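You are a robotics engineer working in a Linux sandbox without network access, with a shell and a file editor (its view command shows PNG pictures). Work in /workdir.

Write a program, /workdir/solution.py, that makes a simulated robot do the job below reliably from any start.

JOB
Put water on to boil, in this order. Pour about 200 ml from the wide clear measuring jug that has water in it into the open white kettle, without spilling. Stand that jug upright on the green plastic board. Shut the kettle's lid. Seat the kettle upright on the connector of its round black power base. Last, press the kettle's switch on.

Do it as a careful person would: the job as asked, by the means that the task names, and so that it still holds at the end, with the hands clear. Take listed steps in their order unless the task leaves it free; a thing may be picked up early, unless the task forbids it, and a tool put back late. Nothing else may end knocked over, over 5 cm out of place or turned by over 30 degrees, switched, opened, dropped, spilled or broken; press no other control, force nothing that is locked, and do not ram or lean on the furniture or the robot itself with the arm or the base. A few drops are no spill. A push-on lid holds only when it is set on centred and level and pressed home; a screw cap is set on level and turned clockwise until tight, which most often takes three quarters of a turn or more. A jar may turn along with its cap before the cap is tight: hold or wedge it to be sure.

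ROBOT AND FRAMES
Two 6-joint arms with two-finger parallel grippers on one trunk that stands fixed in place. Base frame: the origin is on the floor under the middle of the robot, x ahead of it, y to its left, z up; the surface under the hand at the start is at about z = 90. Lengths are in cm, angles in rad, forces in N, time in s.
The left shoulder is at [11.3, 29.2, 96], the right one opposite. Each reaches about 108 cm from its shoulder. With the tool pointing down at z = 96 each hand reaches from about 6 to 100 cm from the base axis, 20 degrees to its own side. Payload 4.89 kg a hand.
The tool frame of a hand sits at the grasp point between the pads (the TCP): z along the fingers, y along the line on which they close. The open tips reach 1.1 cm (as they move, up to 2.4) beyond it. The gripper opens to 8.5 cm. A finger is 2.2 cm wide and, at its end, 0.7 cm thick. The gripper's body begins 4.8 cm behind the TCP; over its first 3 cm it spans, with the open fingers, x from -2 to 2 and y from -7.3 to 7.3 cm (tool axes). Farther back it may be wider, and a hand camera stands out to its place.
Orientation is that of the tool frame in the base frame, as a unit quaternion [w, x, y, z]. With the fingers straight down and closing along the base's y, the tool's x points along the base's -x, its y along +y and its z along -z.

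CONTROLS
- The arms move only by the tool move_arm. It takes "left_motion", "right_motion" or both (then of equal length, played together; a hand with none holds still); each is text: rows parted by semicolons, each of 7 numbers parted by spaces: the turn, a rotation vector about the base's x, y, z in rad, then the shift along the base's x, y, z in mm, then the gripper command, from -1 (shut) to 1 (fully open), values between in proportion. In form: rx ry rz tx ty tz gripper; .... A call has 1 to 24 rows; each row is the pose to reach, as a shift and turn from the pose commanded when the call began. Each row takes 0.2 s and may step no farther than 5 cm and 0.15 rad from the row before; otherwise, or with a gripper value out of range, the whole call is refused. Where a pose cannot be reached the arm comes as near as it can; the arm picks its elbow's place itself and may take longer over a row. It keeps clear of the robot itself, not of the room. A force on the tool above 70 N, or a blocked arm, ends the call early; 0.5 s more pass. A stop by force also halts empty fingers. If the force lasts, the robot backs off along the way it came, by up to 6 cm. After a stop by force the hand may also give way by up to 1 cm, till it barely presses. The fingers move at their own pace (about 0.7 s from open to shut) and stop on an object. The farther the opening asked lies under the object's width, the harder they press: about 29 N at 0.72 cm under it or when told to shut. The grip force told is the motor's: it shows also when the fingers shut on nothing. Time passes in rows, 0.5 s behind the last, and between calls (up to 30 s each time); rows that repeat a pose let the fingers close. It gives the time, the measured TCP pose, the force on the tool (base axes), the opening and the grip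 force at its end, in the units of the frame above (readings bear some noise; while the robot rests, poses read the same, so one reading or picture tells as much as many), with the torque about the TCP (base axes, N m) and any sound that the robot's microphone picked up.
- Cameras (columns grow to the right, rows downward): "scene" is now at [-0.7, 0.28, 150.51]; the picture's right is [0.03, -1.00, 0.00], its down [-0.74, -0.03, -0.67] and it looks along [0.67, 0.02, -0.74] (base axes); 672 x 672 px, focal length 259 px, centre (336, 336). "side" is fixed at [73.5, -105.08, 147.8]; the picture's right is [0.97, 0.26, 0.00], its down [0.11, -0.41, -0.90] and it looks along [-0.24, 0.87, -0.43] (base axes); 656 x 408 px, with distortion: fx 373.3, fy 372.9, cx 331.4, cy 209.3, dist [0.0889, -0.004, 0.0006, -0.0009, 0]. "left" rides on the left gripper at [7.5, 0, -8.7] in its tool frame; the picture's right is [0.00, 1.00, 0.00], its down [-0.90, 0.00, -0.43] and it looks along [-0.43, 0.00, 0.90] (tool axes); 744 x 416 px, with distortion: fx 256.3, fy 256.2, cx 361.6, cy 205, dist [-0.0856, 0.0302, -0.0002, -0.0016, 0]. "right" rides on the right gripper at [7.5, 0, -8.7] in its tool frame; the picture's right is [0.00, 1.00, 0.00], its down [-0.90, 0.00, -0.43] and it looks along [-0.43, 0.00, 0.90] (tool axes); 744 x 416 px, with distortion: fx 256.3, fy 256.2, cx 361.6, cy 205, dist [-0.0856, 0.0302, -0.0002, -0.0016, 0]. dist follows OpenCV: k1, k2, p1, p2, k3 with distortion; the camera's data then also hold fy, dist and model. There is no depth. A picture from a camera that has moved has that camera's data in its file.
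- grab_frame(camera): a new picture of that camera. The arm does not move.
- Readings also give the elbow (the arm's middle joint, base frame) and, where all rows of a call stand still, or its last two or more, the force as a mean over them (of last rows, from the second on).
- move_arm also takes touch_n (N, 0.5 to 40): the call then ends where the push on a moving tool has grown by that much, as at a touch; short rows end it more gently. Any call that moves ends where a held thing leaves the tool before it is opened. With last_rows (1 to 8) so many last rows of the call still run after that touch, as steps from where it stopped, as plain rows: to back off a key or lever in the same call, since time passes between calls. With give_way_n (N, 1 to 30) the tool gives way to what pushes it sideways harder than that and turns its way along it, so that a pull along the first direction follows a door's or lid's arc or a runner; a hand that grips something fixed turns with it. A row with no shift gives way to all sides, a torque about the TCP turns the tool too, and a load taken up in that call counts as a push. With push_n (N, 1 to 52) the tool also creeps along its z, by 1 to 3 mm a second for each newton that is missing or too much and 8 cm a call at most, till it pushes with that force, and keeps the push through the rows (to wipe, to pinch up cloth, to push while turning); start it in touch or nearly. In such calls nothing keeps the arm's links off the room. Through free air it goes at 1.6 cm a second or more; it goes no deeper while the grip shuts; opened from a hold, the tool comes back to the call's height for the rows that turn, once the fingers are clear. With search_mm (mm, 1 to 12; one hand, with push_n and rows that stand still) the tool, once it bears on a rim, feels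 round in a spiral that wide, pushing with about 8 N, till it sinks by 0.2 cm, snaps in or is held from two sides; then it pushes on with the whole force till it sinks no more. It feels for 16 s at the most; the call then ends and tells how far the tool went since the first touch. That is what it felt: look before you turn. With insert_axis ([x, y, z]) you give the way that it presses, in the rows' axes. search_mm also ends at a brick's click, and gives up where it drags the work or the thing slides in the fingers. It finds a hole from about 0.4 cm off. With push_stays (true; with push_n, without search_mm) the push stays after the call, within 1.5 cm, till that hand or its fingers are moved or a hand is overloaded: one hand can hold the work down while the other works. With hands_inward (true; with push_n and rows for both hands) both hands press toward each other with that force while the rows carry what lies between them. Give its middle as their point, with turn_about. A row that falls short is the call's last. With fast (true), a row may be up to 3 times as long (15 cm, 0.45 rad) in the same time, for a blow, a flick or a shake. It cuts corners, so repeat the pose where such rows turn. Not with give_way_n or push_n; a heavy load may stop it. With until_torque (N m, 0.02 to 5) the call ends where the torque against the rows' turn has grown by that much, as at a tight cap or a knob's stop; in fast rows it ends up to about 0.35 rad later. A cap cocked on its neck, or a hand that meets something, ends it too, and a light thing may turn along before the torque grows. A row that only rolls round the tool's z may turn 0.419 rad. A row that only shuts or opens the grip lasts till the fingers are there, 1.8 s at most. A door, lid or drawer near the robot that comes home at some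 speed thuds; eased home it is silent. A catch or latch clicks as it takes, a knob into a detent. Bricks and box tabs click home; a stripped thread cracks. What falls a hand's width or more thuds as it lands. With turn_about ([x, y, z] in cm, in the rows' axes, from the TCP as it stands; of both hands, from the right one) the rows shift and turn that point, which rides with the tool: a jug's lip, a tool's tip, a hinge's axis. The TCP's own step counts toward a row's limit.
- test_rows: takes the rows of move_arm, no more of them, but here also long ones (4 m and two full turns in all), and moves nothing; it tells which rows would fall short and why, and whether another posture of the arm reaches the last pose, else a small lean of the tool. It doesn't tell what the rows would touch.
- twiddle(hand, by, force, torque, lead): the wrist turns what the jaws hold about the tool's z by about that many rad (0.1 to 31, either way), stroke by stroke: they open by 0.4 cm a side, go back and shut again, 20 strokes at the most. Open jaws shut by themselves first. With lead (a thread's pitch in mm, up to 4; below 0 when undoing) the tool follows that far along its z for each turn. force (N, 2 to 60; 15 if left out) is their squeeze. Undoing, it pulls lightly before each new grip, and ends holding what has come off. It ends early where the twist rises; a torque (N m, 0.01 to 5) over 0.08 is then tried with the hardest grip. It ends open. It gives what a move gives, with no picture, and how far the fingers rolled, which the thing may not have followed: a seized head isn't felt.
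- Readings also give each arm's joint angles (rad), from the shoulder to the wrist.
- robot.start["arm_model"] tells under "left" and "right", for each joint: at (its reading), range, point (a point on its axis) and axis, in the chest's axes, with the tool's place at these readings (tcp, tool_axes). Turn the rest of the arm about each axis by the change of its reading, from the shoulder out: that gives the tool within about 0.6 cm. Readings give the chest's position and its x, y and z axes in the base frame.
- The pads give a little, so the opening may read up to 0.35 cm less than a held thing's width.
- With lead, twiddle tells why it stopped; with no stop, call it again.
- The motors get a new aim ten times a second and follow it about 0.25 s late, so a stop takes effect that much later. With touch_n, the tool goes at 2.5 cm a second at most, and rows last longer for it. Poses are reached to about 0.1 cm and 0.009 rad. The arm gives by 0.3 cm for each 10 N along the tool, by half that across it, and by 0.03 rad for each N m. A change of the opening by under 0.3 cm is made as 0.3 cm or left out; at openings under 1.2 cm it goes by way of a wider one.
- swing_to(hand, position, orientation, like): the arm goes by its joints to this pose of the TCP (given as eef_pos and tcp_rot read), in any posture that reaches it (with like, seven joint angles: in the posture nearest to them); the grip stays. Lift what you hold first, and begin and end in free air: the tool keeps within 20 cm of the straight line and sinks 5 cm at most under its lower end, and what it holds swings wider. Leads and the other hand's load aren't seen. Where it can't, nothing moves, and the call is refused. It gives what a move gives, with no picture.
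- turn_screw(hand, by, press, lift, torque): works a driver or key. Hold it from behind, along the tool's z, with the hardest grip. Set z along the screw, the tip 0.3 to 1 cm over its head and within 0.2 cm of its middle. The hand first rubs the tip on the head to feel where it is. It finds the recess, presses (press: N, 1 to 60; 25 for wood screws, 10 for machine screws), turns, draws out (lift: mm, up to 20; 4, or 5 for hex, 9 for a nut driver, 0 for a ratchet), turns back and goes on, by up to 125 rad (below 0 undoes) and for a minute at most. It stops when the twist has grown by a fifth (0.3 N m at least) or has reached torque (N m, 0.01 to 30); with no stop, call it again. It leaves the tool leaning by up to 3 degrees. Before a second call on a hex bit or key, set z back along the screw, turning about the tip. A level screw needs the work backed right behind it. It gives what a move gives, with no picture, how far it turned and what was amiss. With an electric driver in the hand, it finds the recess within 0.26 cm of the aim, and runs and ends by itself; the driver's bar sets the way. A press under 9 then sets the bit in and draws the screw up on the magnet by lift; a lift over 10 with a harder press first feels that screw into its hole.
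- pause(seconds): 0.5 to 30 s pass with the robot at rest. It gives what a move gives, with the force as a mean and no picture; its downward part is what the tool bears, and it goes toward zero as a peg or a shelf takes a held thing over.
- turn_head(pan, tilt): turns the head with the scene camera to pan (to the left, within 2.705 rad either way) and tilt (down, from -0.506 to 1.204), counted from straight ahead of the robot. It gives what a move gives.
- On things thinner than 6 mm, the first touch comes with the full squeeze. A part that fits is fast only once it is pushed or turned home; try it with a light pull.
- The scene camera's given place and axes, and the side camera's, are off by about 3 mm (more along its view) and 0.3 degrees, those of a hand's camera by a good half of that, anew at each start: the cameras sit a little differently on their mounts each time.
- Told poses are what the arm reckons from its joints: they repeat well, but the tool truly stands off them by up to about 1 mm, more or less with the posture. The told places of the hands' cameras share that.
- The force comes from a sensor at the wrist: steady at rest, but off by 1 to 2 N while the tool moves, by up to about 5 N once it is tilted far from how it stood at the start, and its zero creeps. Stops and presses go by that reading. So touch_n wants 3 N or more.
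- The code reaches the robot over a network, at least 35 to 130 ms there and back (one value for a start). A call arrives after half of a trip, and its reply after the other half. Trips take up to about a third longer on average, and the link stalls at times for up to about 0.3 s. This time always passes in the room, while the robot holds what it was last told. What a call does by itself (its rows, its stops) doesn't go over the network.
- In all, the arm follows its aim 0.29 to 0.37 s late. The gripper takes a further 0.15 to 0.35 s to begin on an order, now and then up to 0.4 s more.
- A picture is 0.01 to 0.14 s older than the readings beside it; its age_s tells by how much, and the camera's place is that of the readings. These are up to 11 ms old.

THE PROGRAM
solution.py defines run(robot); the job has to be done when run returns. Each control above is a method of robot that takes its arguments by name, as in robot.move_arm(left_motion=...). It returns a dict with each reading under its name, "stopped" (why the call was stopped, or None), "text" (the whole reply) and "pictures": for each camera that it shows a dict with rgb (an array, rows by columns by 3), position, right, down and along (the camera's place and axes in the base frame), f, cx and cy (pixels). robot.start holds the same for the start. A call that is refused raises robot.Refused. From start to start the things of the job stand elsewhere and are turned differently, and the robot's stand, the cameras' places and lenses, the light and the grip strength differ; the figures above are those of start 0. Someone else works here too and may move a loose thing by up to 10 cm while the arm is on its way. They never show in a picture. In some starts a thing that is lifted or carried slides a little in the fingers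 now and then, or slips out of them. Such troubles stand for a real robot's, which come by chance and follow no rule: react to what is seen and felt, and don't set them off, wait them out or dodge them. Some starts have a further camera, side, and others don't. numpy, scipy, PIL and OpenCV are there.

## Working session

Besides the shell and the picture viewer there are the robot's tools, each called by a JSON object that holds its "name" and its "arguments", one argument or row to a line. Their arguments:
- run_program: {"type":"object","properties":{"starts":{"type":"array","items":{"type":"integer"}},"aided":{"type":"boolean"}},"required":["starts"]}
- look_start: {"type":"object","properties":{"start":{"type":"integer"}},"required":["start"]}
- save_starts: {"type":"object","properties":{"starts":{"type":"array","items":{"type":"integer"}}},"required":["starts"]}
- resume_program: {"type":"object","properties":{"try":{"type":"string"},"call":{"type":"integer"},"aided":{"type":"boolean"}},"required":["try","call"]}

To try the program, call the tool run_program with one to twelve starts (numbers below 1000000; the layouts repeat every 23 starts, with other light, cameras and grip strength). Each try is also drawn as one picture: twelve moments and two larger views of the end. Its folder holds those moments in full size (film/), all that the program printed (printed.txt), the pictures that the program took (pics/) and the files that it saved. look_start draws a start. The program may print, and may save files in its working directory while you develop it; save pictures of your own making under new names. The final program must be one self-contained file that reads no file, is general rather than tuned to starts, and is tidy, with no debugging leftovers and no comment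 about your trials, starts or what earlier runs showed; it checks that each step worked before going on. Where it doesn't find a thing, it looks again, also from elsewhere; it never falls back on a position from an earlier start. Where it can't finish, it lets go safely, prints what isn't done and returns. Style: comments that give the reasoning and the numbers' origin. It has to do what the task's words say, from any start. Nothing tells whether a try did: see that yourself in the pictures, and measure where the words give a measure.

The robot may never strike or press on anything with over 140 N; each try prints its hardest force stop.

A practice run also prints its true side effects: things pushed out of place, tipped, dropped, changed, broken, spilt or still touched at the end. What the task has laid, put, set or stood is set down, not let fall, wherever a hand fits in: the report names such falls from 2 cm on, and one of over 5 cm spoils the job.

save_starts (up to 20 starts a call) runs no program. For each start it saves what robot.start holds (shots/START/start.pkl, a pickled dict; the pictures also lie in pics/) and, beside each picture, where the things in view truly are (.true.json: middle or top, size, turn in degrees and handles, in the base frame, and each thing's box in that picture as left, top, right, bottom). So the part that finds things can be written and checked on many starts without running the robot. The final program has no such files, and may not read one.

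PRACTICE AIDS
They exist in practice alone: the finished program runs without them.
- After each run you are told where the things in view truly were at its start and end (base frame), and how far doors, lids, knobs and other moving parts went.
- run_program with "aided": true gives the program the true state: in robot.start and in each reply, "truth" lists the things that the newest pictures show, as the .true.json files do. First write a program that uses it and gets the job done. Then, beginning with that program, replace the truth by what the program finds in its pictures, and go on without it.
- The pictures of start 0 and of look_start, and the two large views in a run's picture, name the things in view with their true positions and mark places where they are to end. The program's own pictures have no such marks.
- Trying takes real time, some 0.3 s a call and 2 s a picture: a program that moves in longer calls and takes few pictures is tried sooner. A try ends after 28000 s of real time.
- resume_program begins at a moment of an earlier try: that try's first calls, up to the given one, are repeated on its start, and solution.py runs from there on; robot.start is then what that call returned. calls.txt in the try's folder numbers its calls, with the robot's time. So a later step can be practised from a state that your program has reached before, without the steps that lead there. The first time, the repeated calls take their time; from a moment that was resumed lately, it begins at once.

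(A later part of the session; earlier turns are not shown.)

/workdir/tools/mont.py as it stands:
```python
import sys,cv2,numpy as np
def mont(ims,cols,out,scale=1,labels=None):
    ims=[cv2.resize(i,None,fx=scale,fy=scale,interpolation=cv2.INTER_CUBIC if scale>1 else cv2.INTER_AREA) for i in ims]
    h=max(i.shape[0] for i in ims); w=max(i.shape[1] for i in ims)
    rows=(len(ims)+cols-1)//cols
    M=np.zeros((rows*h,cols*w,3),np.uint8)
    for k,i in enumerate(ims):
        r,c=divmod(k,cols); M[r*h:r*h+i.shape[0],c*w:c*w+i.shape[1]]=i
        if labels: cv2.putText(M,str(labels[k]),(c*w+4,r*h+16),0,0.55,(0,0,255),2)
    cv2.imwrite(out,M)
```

```bash
cd /workdir; cat src/g_job.py
```

```text
# ---------------------------------------------------------------- the robot in the kitchen
# Clutter rates up to about 0.12 on the mean, and sums to 11 above that at most; a thing in view to 20 or more.
CLUTTER, SURE = 0.12, 12
# Where a hand waits, as joint angles: high, and out of the way of the other arm and the head's camera.
PARKED = {"left": np.array([-0.55, -0.45, 1.35, 0.9, np.pi / 2, 0]),
          "right": np.array([-1.0, 0.0, 1.15, 1.15, np.pi / 2, 0])}


def stayed(was, now):
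    """Whether two sightings agree as well as those of different cameras do."""
    return within(was, now, 1.5, 12)


class Worker:
    """Knows where things are, finds them anew, and takes, carries and sets down the vessels."""

    def __init__(self, robot):
        self.link = Link(robot)
        self.left, self.right = Arm(self.link, "left"), Arm(self.link, "right")
        self.corner = None
        self.at = {}  # the things' poses, as last seen
        self.lid_angle = LID_OPEN
        self.holder = self.held = self.grip = None  # the arm, its vessel and the tool's pose in that

    # ------------------------------------------------------------ moving
    def other(self, arm):
        return self.right if arm is self.left else self.left

    def free_arms(self, near):
        arms = (self.left, self.right) if near[1] > -12 else (self.right, self.left)
        return [arm for arm in arms if arm is not self.holder]

    def obstacles(self, but=None):
        found = kitchen_obstacles(self.corner)
        for vessel, shape, height in ((JUG, jug_obstacles, 15),
                                      (KETTLE, partial(kettle_obstacles, lid_angle=self.lid_angle), 32)):
            if vessel not in self.at:  # then it may stand anywhere along the front
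                found.append(box((-77, -150, 0), (-48, 0, height), pose(self.corner)))
            elif vessel is not but:
                found += shape(self.at[vessel])
        return found

    def obstacles_now(self, arm):
        return self.obstacles() + [cluster(*self.other(arm).body())]

    def obstacles_at_work(self, arm, vessel):
        """What is in the way of an arm that handles a vessel; the other arm will be parked by then."""
        hand = self.other(arm).hand
        centres, radii = arm_balls(hand, PARKED[hand][None], 8.5)
        return self.obstacles(vessel) + [cluster(centres[0], radii)]

    def travel(self, arm, goal):
        """Move an empty hand to these joint angles, round everything known."""
        way = plan_way(arm.hand, arm.joints, goal, arm.opening, self.obstacles_now(arm))
        if way is None or not arm.follow(forward(arm.hand, way)[0]):
            raise Upset(f"the {arm.hand} arm has no free way")

    def park(self, arm):
        if np.abs(arm.joints - PARKED[arm.hand]).max() > 0.05:
            self.travel(arm, PARKED[arm.hand])

    def reach(self, arm, tool):
        goal = inverse(arm.hand, tool)
        if goal is None:
            raise Upset(f"the {arm.hand} arm cannot reach there")
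        self.park(self.other(arm))
        self.travel(arm, goal[0])

    # ------------------------------------------------------------ seeing
    def picture(self, camera, reply):
        screens = [self.left.body(), self.right.body()]
        if self.held and camera != self.holder.hand:
            axis = np.linspace(5 * UP, self.held.top * UP, 3)
            screens.append((placed(self.at[self.held], axis), np.full(3, 7.0)))
        return Picture(reply["pictures"][camera], [np.concatenate(part) for part in zip(*screens)])

    def look(self, camera):
        return self.picture(camera, self.link.call("grab_frame", camera=camera))

    def look_from(self, arm, target, distance, elevations, unlike=()):
        """A picture of a point from the nearest free place away from the earlier ones; none if there is none."""
        obstacles = self.obstacles_now(arm)
        options = sorted(views(arm.hand, target, distance, elevations),
                         key=lambda view: effort(view[0] - arm.joints))
        for q, eye in options:
            sight = np.linspace(eye, target + ring(5, 0, 6), 12)[:7]
            if (all(np.linalg.norm(eye - picture.eye) > distance / 2 for picture in unlike)
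                    and clearance(obstacles, sight, 0) > 0
                    and arm_clearance(arm.hand, q[None], 8.5, obstacles) > 3):
                self.travel(arm, q)
                if arm.opening < OPENING:  # shut fingers stand in the middle of the picture
                    arm.grip(OPENING)
                return [self.look(arm.hand)]
        return []

    def outline(self, thing):
        return partial(kettle_outline, lid_angle=self.lid_angle) if thing is KETTLE else thing.outline

    def region(self, thing):
        """Two corners of where to search: the gap at the wall for the power base, else the counter's front."""
        return self.corner[:2] - (((26, 100), (6, 45)) if thing is BASE else ((76, 140), (48, 10)))

    def at_the_back(self, thing):
        return self.at[thing][0, 3] > self.corner[0] - 33

    def spot(self, thing, pictures, anywhere=False):
        """A standing thing's pose if the pictures leave no doubt of it, else None."""
        outline = self.outline(thing)
        support = partial(evidence, outline, pictures=pictures, channel=thing.channel)
        if anywhere:
            at = thing.find(outline, *self.region(thing), COUNTER + BOARD_SIZE[2] * (thing is BOARD), pictures)[0]
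        else:
            # Someone may have moved it by 10 cm. The base, and the kettle on it, may also stand askew.
            was, askew = self.at[thing], self.at_the_back(thing)
            at = thing.find(outline, was[:2, 3] - 12, was[:2, 3] + 12, was[2, 3], pictures)[0]
            spread = (0.4, 0.4, 0.3 * askew, 0.04 * askew, 0.04 * askew, 0.04 * (thing is not BASE))
            still = refine(outline, was, pictures, spread, thing.channel)[0]
            at = at if support(at) > support(still) + 3 else still
        return at if support(at, clutter=CLUTTER) > SURE else None

    def locate(self, thing, pictures):
        """Find a standing thing. While in doubt, look from elsewhere: at its last place, then all over."""
        low, high = self.region(thing)
        aims = [(point(self.at[thing], thing.top * UP), False)] * 2 if thing in self.at else []
        aims += [(np.r_[low + (0.5, share) * (high - low), COUNTER + thing.top], True) for share in (0.5, 0.25, 0.75)]
        looks = ((aim, anywhere, arm) for aim, anywhere in aims for arm in self.free_arms(aim))
        found = self.spot(thing, pictures, thing not in self.at) if pictures else None
        while found is None:
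            aim, anywhere, arm = next(looks, (None,) * 3)
            if arm is None:
                raise Unfinished(f"{thing.name} cannot be found standing")
            more = self.look_from(arm, aim, 38, (80, 65, 50), pictures)
            if more:
                pictures = pictures + more
                # The head's camera is too far from the base to tell it from the stone.
                found = self.spot(thing, more if thing is BASE else more + [self.look("scene")], anywhere)
        self.at[thing] = found

    def look_closely(self, thing):
        """Find a thing anew from close above. The head's picture helps to tell which way it is turned."""
        aim = point(self.at[thing], thing.top * UP)
        close = []
        for (distance, elevations), arm in itertools.product(((32, (75, 60)), (40, (60, 45))), self.free_arms(aim)):
            close = close or self.look_from(arm, aim, distance, elevations)
        self.locate(thing, close + [self.look("scene")])
        if close and not self.at_the_back(thing):
            # The hand's camera alone gives the place best, and in the terms of its own arm.
            polished, rated = refine(self.outline(thing), self.at[thing], close, (0.4, 0.4, 0, 0, 0, 0), thing.channel)
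            if rated > 0.2:
                self.at[thing] = polished

    def watch(self, thing, pictures, must_see=False):
        """Make sure that the thing which the held vessel is bound for is still there."""
        was, seen = self.at[thing], self.spot(thing, pictures)
        if must_see if seen is None else not stayed(was, seen):
            self.look_closely(thing)
            self.park(self.other(self.holder))
            if not stayed(was, self.at[thing]):
                raise Upset(f"{thing.name} has been moved")

    def holds(self):
        return self.held is not None and abs(self.holder.read("gripper_width") - self.held.bar) < 0.7

    def check_hold(self):
        """Make sure of the held vessel, and measure how it now sits in the fingers. Gives the picture."""
        arm, vessel = self.holder, self.held
        picture = self.look(arm.hand)
        if not self.holds():
            raise Upset(f"{vessel.name} has slipped out of the fingers")
        at, rated = find_held(self.outline(vessel), arm.pose @ np.linalg.inv(self.grip), self.grip[:3, 3], picture)
        if rated > 0.2:
            grip = np.linalg.inv(at) @ arm.pose
            # A small change is the measure's own scatter, which the mean of old and new lessens.
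            self.grip = blend(self.grip, grip, 0.5) if within(self.grip, grip, 0.25, 1.5) else grip
        self.at[vessel] = arm.pose @ np.linalg.inv(self.grip)
        return picture

    # ------------------------------------------------------------ handling
    def take(self, vessel, arm, grip):
        arm.grip(OPENING)
        was = self.at[vessel]
        self.reach(arm, backed(was @ grip, APPROACH))
        self.locate(vessel, [self.look(arm.hand)])
        if not stayed(was, self.at[vessel]):
            raise Upset(f"{vessel.name} has been moved")
        tool = self.at[vessel] @ grip
        self.reach(arm, backed(tool, APPROACH))
        arm.go(tool, step=0.5, touch_n=6)
        seen, rated = refine(self.outline(vessel), self.at[vessel], [self.look(arm.hand)], (0.2, 0.2, 0, 0, 0, 0.02))
        if rated < CLUTTER or gap(arm.pose, seen @ grip)[0] > 0.8 or abs(arm.grip(0) - vessel.bar) > 0.4:
            self.let_go(arm)
            raise Upset(f"the fingers have missed the handle of {vessel.name}")
        self.holder, self.held, self.grip = arm, vessel, np.linalg.inv(seen) @ arm.pose
        self.lead(line(seen, shifted(seen, LIFT * UP)), step=0.7)
        self.check_hold()

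    def lead(self, path, step=2.0, turn=0.08):
        """Lead the held vessel along a path; gently, so that the water stays calm and the grip holds."""
        arm, vessel = self.holder, self.held
        arrived = arm.follow(np.concatenate([arm.pose[None], path[1:] @ self.grip]), step, turn)
        self.at[vessel] = arm.pose @ np.linalg.inv(self.grip)
        if not self.holds():
            raise Upset(f"{vessel.name} has slipped out of the fingers")
        if not arrived:
            raise Upset(f"the arm has stopped short with {vessel.name}")

    def carry(self, route, bound_for=None):
        """Follow a route in stretches of about 20 cm, with a look at the grip and the goal after each."""
        planned = self.grip
        for first, last in itertools.pairwise(np.linspace(0, len(route) - 1, len(route) // 9 + 2).astype(int)):
            self.lead(route[first:last + 1])
            picture = self.check_hold()
            if not within(planned, self.grip, 0.5, 4):
                raise Upset(f"{self.held.name} has slid in the fingers")
            if bound_for:
                self.watch(bound_for, [self.look("scene"), picture], must_see=last == len(route) - 1)

    def let_go(self, arm):
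        arm.grip(OPENING)
        self.holder = self.held = self.grip = None
        arm.go(backed(arm.pose, APPROACH), step=1.5)

    def set_down(self, goal, route, onto=None):
        self.carry(route, onto)
        self.lower(goal)

    def lower(self, goal):
        """Lower the held vessel until it bears, let go, and see that it stands."""
        vessel, arm = self.held, self.holder
        self.lead(line(self.at[vessel], shifted(goal, 2 * UP), shifted(goal, 1.2 * UP)), step=0.7)
        hanging = arm.read("contact_force")[2]
        # The kettle's first touch may be on the rim or the cord; with most of its weight on it, it settles.
        arm.go(shifted(goal, -1.0 * UP) @ self.grip, step=0.12, touch_n=9 if vessel is KETTLE else 5)
        self.at[vessel] = arm.pose @ np.linalg.inv(self.grip)
        if self.holds() and not self.link.reply["stopped"] and arm.read("contact_force")[2] < hanging + 2.5:
            raise Upset(f"nothing bears {vessel.name}")
        self.let_go(arm)
        self.at[vessel] = goal
        self.locate(vessel, [self.look(arm.hand)])

    def on_board(self, at, margin):
        """Whether a pose is over the board, at least this far from its edges."""
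        return (np.abs(point(np.linalg.inv(self.at[BOARD]), at[:3, 3])[:2]) < BOARD_SIZE[:2] / 2 - margin).all()

    def recover(self):
        """Draw the hand back from a vessel that has slipped out; it is to be searched for below."""
        if self.held and not self.holds():
            vessel, lost = self.held, self.at[self.held]
            rise = BASE_SEAT if self.at_the_back(vessel) else BOARD_SIZE[2] * self.on_board(lost, 0)
            self.at[vessel] = upright((*lost[:2, 3], COUNTER + rise), yaw_of(lost))
            self.let_go(self.holder)

    # ------------------------------------------------------------ planning
    # A plan is a function of the arm, the held vessel's pose and the grip: (cost, goal, route), or None.
    def plan_to(self, vessel, goals, usable=None):
        def plan(arm, start, grip):
            bypass = self.at[KETTLE][:3, 3] if vessel is JUG else None
            obstacles = self.obstacles_at_work(arm, vessel)
            return plan_set_down(arm.hand, vessel, start, grip, goals, obstacles, bypass, usable)
        return plan

    def plan_aside(self, vessel, usable=None):
        spots = [spot for spot in counter_spots(self.corner, self.at[vessel]) if not self.on_board(spot[1], -9)]
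        return self.plan_to(vessel, spots, usable)

    def choose_grip(self, vessel, at, plan, choices, then=None):
        """The first of the choices (arm, grip) that can take a standing vessel and go on by the plan; or None.

        One is preferred that still works if the grip turns out a little steeper, and also for the next plan.
        """
        fallback, lifted = None, shifted(at, LIFT * UP)
        for choice in choices:
            arm, grip = choice
            way = (room_to_take(arm.hand, at, grip, self.obstacles_at_work(arm, vessel)) >= SAFE
                   and plan(arm, lifted, grip))
            if (way and plan(arm, lifted, pivoted(grip[:3, 3], -rad(2), (0, 0, 0.3)) @ grip)
                    and (not then or then(arm, way[2][-1], grip))):
                return choice
            fallback = fallback or way and choice
        return fallback

    def fetch(self, vessel, plan, then=None):
        """Get a vessel into a hand so that the plan works, and give its goal and route.

        If need be the vessel is first stood on the counter, where a hand can take it in a better way.
        """
        untried = list(itertools.product((self.left, self.right), vessel.grips))
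        # Just to turn a vessel round, a grip with the camera on its other side will do too.
        any_grip = untried + [(arm, grip @ pose(turn=(0, 0, np.pi))) for arm, grip in untried]
        usable = partial(self.choose_grip, vessel, plan=plan, choices=untried)
        for _ in range(4):
            if not self.held:
                self.look_closely(vessel)
                at = self.at[vessel]
                choice = usable(at, then=then)
                untried[:] = [other for other in untried if other is not choice]
                choice = choice or self.choose_grip(vessel, at, self.plan_aside(vessel, usable), any_grip)
                if not choice:
                    break
                self.take(vessel, *choice)
            holding = self.holder, self.at[vessel], self.grip
            way = plan(*holding)
            if way and any(within(self.grip, grip, 1.3, 7) for grip in vessel.grips):
                return way[1:]
            # A grip that has slid far is renewed, unless the goal is nearer than a place to do that.
            aside = self.plan_aside(vessel, usable)(*holding)
            if way and (not aside or way[0] < aside[0] + 30):
                return way[1:]
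            if not aside:
                break
            self.set_down(*aside[1:])
        raise Unfinished(f"the arms have no way for {vessel.name}")

    def plan_poke(self, paths, kettle, lid_angles):
        """The best of these paths, on which only shut fingers meet the kettle: (cost, arm, path), or None."""
        touched = [part for angle in lid_angles for part in kettle_obstacles(kettle, angle)]
        options = []
        for arm in (self.left, self.right):
            obstacles = self.obstacles_at_work(arm, KETTLE)
            for rank, path in enumerate(paths):
                room = room_for(arm.hand, path, 0, obstacles, touched)
                if room >= 0:
                    far = effort(inverse(arm.hand, path[0])[0] - arm.joints)
                    options.append((tightness(room) + 0.15 * rank + 3 * far, arm, path))
        return cheapest(options)

    def begin_poke(self, paths, lid_angles):
        """Bring shut fingers to the start of one of these paths at the kettle; gives the arm and the path."""
        was = self.at[KETTLE]
        way = self.plan_poke(paths, was, lid_angles)
        if not way:
            raise Unfinished("the fingers cannot get there")
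        _, arm, path = way
        arm.grip(0)
        self.reach(arm, path[0])
        seen = self.spot(KETTLE, [self.look(arm.hand)])
        if seen is not None and not stayed(was, seen):
            self.at[KETTLE] = seen
            raise Upset("the kettle has been moved")
        return arm, path
```

```bash
cd /workdir; cat src/h_steps.py src/f_water.py
```

```text
# ---------------------------------------------------------------- the job
WANTED = 200.0  # millilitres
TRIES = 12  # for each step; every slide in the fingers takes one


class Job(Worker):
    """The steps. Each can begin again from whatever state an upset has left."""

    def __init__(self, robot):
        super().__init__(robot)
        self.filled = self.water = None  # millilitres in the jug, at first and now

    def attempt(self, step):
        for tries_left in reversed(range(TRIES)):
            try:
                return step()
            except Upset as upset:
                self.recover()
                if not tries_left:
                    raise
                print(f"Going on from a new look: {upset}.")

    def survey(self):
        start = self.link.robot.start
        first = [self.picture(camera, start) for camera in ("scene", "left", "right")]
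        # The robot stands within a hand's breadth of the same place before the counter.
        corner, rated = find_round(kitchen_outline, (98, 72), (122, 96), COUNTER, first[:1])
        for pan in (0.3, 0.0, 0.6):
            if rated < 0.17:
                self.link.call("turn_head", pan=pan, tilt=0.65)
                corner, rated = find_round(kitchen_outline, (90, 64), (130, 104), COUNTER, [self.look("scene")])
        if rated < 0.17:
            raise Unfinished("the counter cannot be made out")
        self.corner = corner[:3, 3]
        for thing in (KETTLE, JUG, BOARD):
            if thing not in self.at:
                self.locate(thing, first)
        self.park(self.right)

    # ------------------------------------------------------------ pouring
    def measure_water(self):
        """Read the water's shore line in the tipped jug, at three tilts or more; None if it stays in doubt."""
        ratings = []
        for tilt in JUG.lean + rad([0, 7, 3.5, 11, -7]):
            jug = self.at[JUG]
            if abs(tilt_of(jug) - tilt) > rad(2):
                rise = 5 * max(np.sin(tilt) - np.sin(tilt_of(jug)), 0)
                self.lead(line(jug, leaning(jug[:3, 3] + rise * UP, yaw_of(jug), tilt)), turn=0.05)
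            self.link.call("pause", seconds=2)  # for the water to come to rest
            picture = self.check_hold()
            ratings.append(shore_ratings(self.at[JUG], picture))
            # A shore line mostly rates 0.3, the jug's printed scale and reflections below 0.15.
            if len(ratings) > 2 and np.mean(ratings, 0).max() > 0.27 - 0.03 * len(ratings):
                return volume_shown(np.mean(ratings, 0))
        return None

    def wet(self):
        """A tilt safely short of that at which the water runs; the jug is taken as half full till measured."""
        return np.clip(tilt_for(300 if self.water is None else self.water) - rad(8), rad(35), rad(60))

    def way_to_pour(self, arm, start, grip):
        return plan_pour(arm.hand, start, grip, self.at[KETTLE], self.wet(), self.obstacles_at_work(arm, JUG))

    def way_to_board(self, arm, start, grip):
        return self.plan_to(JUG, board_spots(self.at[BOARD]))(arm, start, grip)

    def tip_out(self, yaw, keep):
        """Tip the jug over the kettle until it can hold only `keep` ml, and tip it back."""
        kettle, wet, end = self.at[KETTLE], self.wet(), min(tilt_for(keep), STEEPEST)

        def tip(to, turn):
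            self.lead(pour_path(kettle, yaw, np.linspace(tilt_of(self.at[JUG]), to, 20), wet), turn=turn)

        try:
            tip(wet, 0.04)
            self.watch(KETTLE, [self.look("scene"), self.check_hold()], must_see=True)
            # Under 2 degrees a second keeps the stream thin. Between stretches the grip is measured anew.
            for _ in range(12):
                now = tilt_of(self.at[JUG])
                if now > end - rad(0.4):
                    break
                tip(min(end, now + rad(7)), 0.006)
                self.check_hold()
            self.link.call("pause", seconds=5)  # for the last of it to run over the lip
            self.check_hold()
            self.water = min(self.water, retained(max(tilt_of(self.at[JUG]), end)))
        finally:
            if self.holds():
                tip(wet, 0.04)
                tip(JUG.lean, 0.06)

    def pour(self):
        if self.filled is None:
            self.fetch(JUG, self.way_to_pour, then=self.way_to_board)
            self.filled = self.water = self.measure_water()
            if self.filled is None:
                raise Unfinished("the water in the jug cannot be made out")
        keep = max(self.filled - WANTED, 0)
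        for _ in range(3):
            yaw, route = self.fetch(JUG, self.way_to_pour)
            self.carry(route, KETTLE)
            self.tip_out(yaw, keep)
            # A rest of under 25 ml hardly reaches the wall; then what the tilt has left has to do.
            seen = self.measure_water() if self.water > 25 else None
            if seen is not None and abs(seen - self.water) < 45:
                self.water = seen
            short = WANTED - (self.filled - self.water)
            if short < 18 or keep <= 0:
                break
            keep -= short
        print(f"Poured about {self.filled - self.water:.0f} of {self.filled:.0f} ml.")
        if abs(short) > 40:
            print("Not done as asked: that is not about 200 ml.")

    def stand_jug_on_board(self):
        self.set_down(*self.fetch(JUG, self.way_to_board), BOARD)
        if not self.on_board(self.at[JUG], JUG_FOOT + 1):
            raise Upset("the jug does not stand well on the board")

    # ------------------------------------------------------------ the kettle
    def see_lid(self, picture):
        """Tell by a picture whether the lid is up or down."""
        def support(angle):
            outline = partial(kettle_outline, lid_angle=angle)
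            kettle = refine(outline, self.at[KETTLE], [picture], (0.3, 0.3, 0, 0, 0, 0.03))[0]
            return evidence(outline, kettle, [picture])
        self.lid_angle = max((LID_OPEN, 0.0), key=support)

    def shut_lid(self):
        """Push the lid over. It falls shut and its catch clicks; without a click it is pressed home."""
        self.look_closely(KETTLE)
        clicks = self.link.clicks
        if self.lid_angle:
            arm, path = self.begin_poke(lid_paths(self.at[KETTLE]), rad([82, 60]))
            arm.follow(path, step=0.5, touch_n=6)
            self.link.call("pause", seconds=1)
            arm.go(shifted(arm.pose, 4 * UP))
            self.see_lid(self.look(arm.hand))
            if self.link.clicks > clicks:
                self.lid_angle = 0.0
            elif self.lid_angle:
                raise Upset("the lid is still up")
        if self.link.clicks == clicks:
            arm, path = self.begin_poke(lid_pressing_paths(self.at[KETTLE]), [0.0])
            arm.follow(path, step=0.2, touch_n=15)
            pressed = self.link.reply["stopped"]
            arm.go(path[0], step=1)
            if not pressed:
                self.lid_angle = LID_OPEN
                raise Upset("the lid is not down")

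    def look_at_base(self):
        """Look from where the hand will seat the kettle: so the errors of its camera and its arm cancel."""
        spots = base_spots(self.at[BASE])
        for arm, grip, spot in itertools.product((self.left, self.right), KETTLE.grips, spots):
            if room_to_take(arm.hand, spot, grip, self.obstacles_at_work(arm, None)) > 2:
                arm.grip(OPENING)
                self.reach(arm, shifted(spot @ grip, LIFT * UP))
                self.locate(BASE, [self.look(arm.hand)])
                return

    def seat_kettle(self):
        if BASE not in self.at:
            if self.held or self.at_the_back(KETTLE):  # it has been badly seated, and hides the base
                self.set_down(*self.fetch(KETTLE, self.plan_aside(KETTLE)))
            self.locate(BASE, [])
            self.look_at_base()
        # The kettle has to be turned so that a finger can get at its switch afterwards.
        spots = [(poke[0], at) for at in base_spots(self.at[BASE])
                 if (poke := self.plan_poke(switch_paths(at), at, [0.0]))]
        spots = [spot for spot in spots if spot[0] < cheapest(spots)[0] + 60]
        goal, route = self.fetch(KETTLE, self.plan_to(KETTLE, spots))
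        self.carry(route)
        base = self.at.pop(BASE)  # if this fails, the base is in doubt and is looked for anew
        self.lower(goal)
        # The dish leaves the foot 0.6 cm of play, and a cord that lies in it tilts the kettle by some degrees.
        if not within(goal, self.at[KETTLE], 1.6, 10):
            raise Upset("the kettle does not sit in the middle of its base")
        self.at[BASE] = base

    def press_switch(self):
        """The switch clicks as it goes down. Off the connector it does not stay, and clicks again."""
        if BASE not in self.at:
            self.attempt(self.seat_kettle)
        arm, path = self.begin_poke(switch_paths(self.at[KETTLE]), [0.0])
        clicks = self.link.clicks
        arm.follow(path, step=0.15, touch_n=9)
        arm.go(shifted(arm.pose, 3 * UP), path[0], step=1)
        self.link.call("pause", seconds=2)
        if self.link.clicks == clicks:
            self.look_closely(KETTLE)
            raise Upset("the switch has not gone down")
        if (self.link.clicks - clicks) % 2 == 0:
            del self.at[BASE]
            raise Upset("the switch has sprung back, so the kettle is not on the connector")

    def withdraw(self):
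        """Stand down what is still held, and take both hands away."""
        if self.held:
            way = self.plan_aside(self.held)(self.holder, self.at[self.held], self.grip)
            if not way:
                raise Unfinished(f"there is no safe place for {self.held.name}")
            self.set_down(*way[1:])
        if self.corner is not None:
            self.park(self.left)
            self.park(self.right)


def run(robot):
    job = Job(robot)
    steps = [("finding the things", job.survey), ("pouring the water", job.pour),
             ("standing the jug on the board", job.stand_jug_on_board), ("shutting the lid", job.shut_lid),
             ("seating the kettle", job.seat_kettle), ("pressing the switch", job.press_switch)]
    try:
        while steps:
            job.attempt(steps[0][1])
            del steps[0]
        print("The kettle is on.")
    except Unfinished as reason:
        print(f"Not done, since {reason}: {', '.join(name for name, _ in steps)}.")
    try:
        job.attempt(job.withdraw)
    except Unfinished as reason:
        print(f"The hands are not clear, since {reason}.")
# ---------------------------------------------------------------- the water
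# The wrist's force sensor drifts by as much as 200 ml weigh, so the water is measured by sight. The inside
# of the jug is a cone on a flat floor; the water fills it up to a level plane. Its sizes are taken from
# close pictures and checked by weighing.
JUG_FLOOR, JUG_BORE, JUG_TAPER = 0.5, 4.85, 0.062  # the floor's height, the radius at z = 0 and its growth
JUG_CREST = np.array([-6.35, 0.0, JUG_HEIGHT])  # the flow ends when the water is level with this point
VOLUMES = np.arange(10, 500, 2.0)  # the millilitres that are tried against a picture


def volume_below(up, level):
    """The millilitres in the jug below the plane `up` . p = level, summed over thin slices."""
    z, thickness = np.linspace(JUG_FLOOR, JUG_HEIGHT, 200, endpoint=False, retstep=True)
    z += thickness / 2
    radius = JUG_BORE + JUG_TAPER * z
    chord = np.clip((up[2] * z - level) / (np.hypot(up[0], up[1]) * radius + 1e-9), -1, 1)
    return (radius ** 2 * (np.arccos(chord) - chord * np.sqrt(1 - chord ** 2))).sum() * thickness


def retained(tilt):
    """What stays in the jug at a tilt: all that lies below the crest of its spout."""
    up = leaning((0, 0, 0), 0, tilt)[2, :3]
    return volume_below(up, up @ JUG_CREST)


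def tilt_for(volume):
    tilts = rad(np.arange(90, 0, -1))
    return np.interp(volume, [retained(tilt) for tilt in tilts], tilts)


def shore_outline(eye, up, level):
    """Where the water meets the wall, as far as it is seen through the jug's mouth."""
    spoke = ring(1, 0, 90)
    slope = spoke @ up
    z = (level - JUG_BORE * slope) / (up[2] + JUG_TAPER * slope)
    rows = edge((JUG_BORE + JUG_TAPER * z)[:, None] * spoke + z[:, None] * UP, EITHER)
    crossing = rows[:, :3] + (eye - rows[:, :3]) * ((JUG_HEIGHT - z) / (eye[2] - z))[:, None]
    return rows[(z > JUG_FLOOR + 0.8) & (np.hypot(crossing[:, 0], crossing[:, 1]) < JUG_RADIUS - 0.6)]


def shore_ratings(jug, picture):
    """How well the picture of the tipped jug shows a shore line for each of the VOLUMES."""
    # One pixel makes 13 ml, so the jug's pose has to come from this very picture.
    jug = refine(jug_outline, jug, [picture], (0.2, 0.1, 0.2, 0.01, 0.015, 0.01), pivot=JUG_HEIGHT * UP)[0]
    up = jug[2, :3]
    levels = np.linspace(-5, 12, 100)
    levels = np.interp(VOLUMES, [volume_below(up, level) for level in levels], levels)
    return np.array([matcher(partial(shore_outline, up=up, level=level), jug, [picture], 1.0)(jug[None])[0]
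                     for level in levels])


def volume_shown(ratings):
    """The shore is a thin dark line, so it may give two peaks; the outer one is where the water ends."""
    peaks = ratings >= np.maximum(np.roll(ratings, 1), np.roll(ratings, -1))
    return VOLUMES[peaks & (ratings > 0.9 * ratings.max())].max()
```

```bash
cd /workdir; ls runs/021_start4 runs/021_start4/pics; cat runs/021_start4/printed.txt; cut -c1-260 runs/021_start4/calls.txt; cat tools/pm.py
```

```text
runs/021_start4:
calls.txt
film
film.png
pics
printed.txt
solution.py

runs/021_start4/pics:
000_left.json
000_left.png
000_right.json
000_right.png
000_scene.json
000_scene.png
000_side.json
000_side.png
004_right.json
004_right.png
005_scene.json
005_scene.png
012_left.json
012_left.png
016_left.json
016_left.png
020_left.json
020_left.png
023_left.json
023_left.png
025_left.json
025_left.png
Going on from a new look: the jug has slid in the fingers.
Going on from a new look: the jug has slid in the fingers.
Not done, since the arms have no way for the jug: pouring the water, standing the jug on the board, shutting the lid, seating the kettle, pressing the switch.
The hands are not clear, since there is no safe place for the jug.
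1 21.0 s move_arm
2 24.9 s move_arm
3 24.9 s grab_frame
4 25.0 s grab_frame
5 34.6 s move_arm
6 38.4 s move_arm
7 42.2 s move_arm
8 45.9 s move_arm
9 46.0 s grab_frame
10 48.4 s move_arm
11 53.3 s move_arm
12 53.4 s grab_frame
13 55.8 s move_arm
14 57.9 s move_arm
15 58.0 s grab_frame
16 63.7 s move_arm
17 63.8 s grab_frame
18 67.7 s move_arm
19 67.8 s grab_frame
"""pm.py run cols scale gamma idx..."""
import sys,glob; sys.path[:0]=['/workdir/tools']
from mont import *
run,cols,scale,gamma=sys.argv[1],int(sys.argv[2]),float(sys.argv[3]),float(sys.argv[4])
ims=[];lab=[]
for a in sys.argv[5:]:
    r,n=a.split(':') if ':' in a else (run,a)
    f=glob.glob(f'/workdir/runs/{r}*/pics/{int(n):03d}_*.png')[0]
    im=cv2.imread(f); ims.append((255*(im/255)**gamma).astype(np.uint8)); lab.append(a)
mont(ims,cols,'/workdir/viz/m1.png',scale,lab)
```

```bash
cd /workdir; ls runs/021_start21/pics | grep png; cat runs/021_start21/printed.txt; cut -c1-260 runs/021_start21/calls.txt; for r in runs/021_*; do echo "== $r"; cat $r/printed.txt; done
```

```text
000_left.png
000_right.png
000_scene.png
000_side.png
006_left.png
007_scene.png
011_left.png
015_left.png
018_left.png
022_left.png
026_left.png
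030_left.png
033_left.png
035_left.png
038_left.png
041_left.png
043_left.png
046_left.png
048_left.png
051_left.png
055_left.png
Going on from a new look: the jug has slid in the fingers.
Going on from a new look: the jug has slid in the fingers.
Going on from a new look: the arm has stopped short with the jug.
Going on from a new look: the jug has slid in the fingers.
Not done, since the arms have no way for the jug: pouring the water, standing the jug on the board, shutting the lid, seating the kettle, pressing the switch.
The hands are not clear, since there is no safe place for the jug.
1 23.1 s move_arm
2 28.2 s move_arm
3 31.7 s move_arm
4 31.7 s grab_frame
5 31.9 s grab_frame
6 39.7 s move_arm
7 41.5 s move_arm
8 41.5 s grab_frame
9 44.0 s move_arm
10 49.0 s move_arm
11 49.0 s grab_frame
12 51.4 s move_arm
13 53.6 s move_arm
14 53.7 s grab_frame
15 58.0 s move_arm
16 60.5 s pause
17 60.6 s grab_frame
18 63.5 s move_arm
19 66.1 s pause
20 66.2 s grab_frame
21 68.8 s move_arm
22 71.4 s pause
23 71.5 s grab_frame
24 81.0 s move_arm
25 81.1 s grab_frame
26 84.1 s move_arm
27 84.2 s grab_frame
28 92.6 s move_arm
29 92.7 s grab_frame
30 99.7 s move_arm
31 99.8 s grab_frame
32 103.9 s move_arm
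33 104.0 s grab_frame
34 108.2 s move_arm
35 108.2 s grab_frame
36 112.0 s move_arm
37 112.1 s grab_frame
38 115.9 s move_arm
39 116.0 s grab_frame
40 119.4 s move_arm
41 122.9 s move_arm
42 123.0 s grab_frame
== runs/021_start10
Poured about 204 of 268 ml.
Going on from a new look: the left arm has no free way.
The kettle is on.
== runs/021_start15
Poured about 198 of 272 ml.
Going on from a new look: the jug has slid in the fingers.
Going on from a new look: the kettle has slid in the fingers.
The kettle is on.
== runs/021_start16
Poured about 204 of 280 ml.
Going on from a new look: the jug has slid in the fingers.
The kettle is on.
== runs/021_start17
Poured about 206 of 276 ml.
The kettle is on.
== runs/021_start18
Poured about 204 of 294 ml.
The kettle is on.
== runs/021_start19
Poured about 204 of 262 ml.
The kettle is on.
== runs/021_start20
Going on from a new look: the jug has slid in the fingers.
Going on from a new look: the jug has slid in the fingers.
Poured about 194 of 256 ml.
The kettle is on.
== runs/021_start21
Going on from a new look: the jug has slid in the fingers.
Going on from a new look: the jug has slid in the fingers.
Going on from a new look: the arm has stopped short with the jug.
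Going on from a new look: the jug has slid in the fingers.
Not done, since the arms have no way for the jug: pouring the water, standing the jug on the board, shutting the lid, seating the kettle, pressing the switch.
The hands are not clear, since there is no safe place for the jug.
== runs/021_start22
Going on from a new look: the jug has slipped out of the fingers.
Not done, since the jug cannot be found standing: pouring the water, standing the jug on the board, shutting the lid, seating the kettle, pressing the switch.
== runs/021_start25
Poured about 204 of 244 ml.
Going on from a new look: the jug has slid in the fingers.
Going on from a new look: the jug has slid in the fingers.
Going on from a new look: the kettle has slipped out of the fingers.
The kettle is on.
== runs/021_start4
Going on from a new look: the jug has slid in the fingers.
Going on from a new look: the jug has slid in the fingers.
Not done, since the arms have no way for the jug: pouring the water, standing the jug on the board, shutting the lid, seating the kettle, pressing the switch.
The hands are not clear, since there is no safe place for the jug.
== runs/021_start9
Poured about 196 of 248 ml.
The kettle is on.
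```

```bash
cd /workdir; python tools/pm.py 021_start4 2 1 0.8 12 16 20 23 25; cp viz/m1.png viz/s4.png; python tools/pm.py 021_start21 3 0.8 0.8 15 18 22 30 33 35 38 41 43 46 48 55; cp viz/m1.png viz/s21.png
```

```text
(no output)
```

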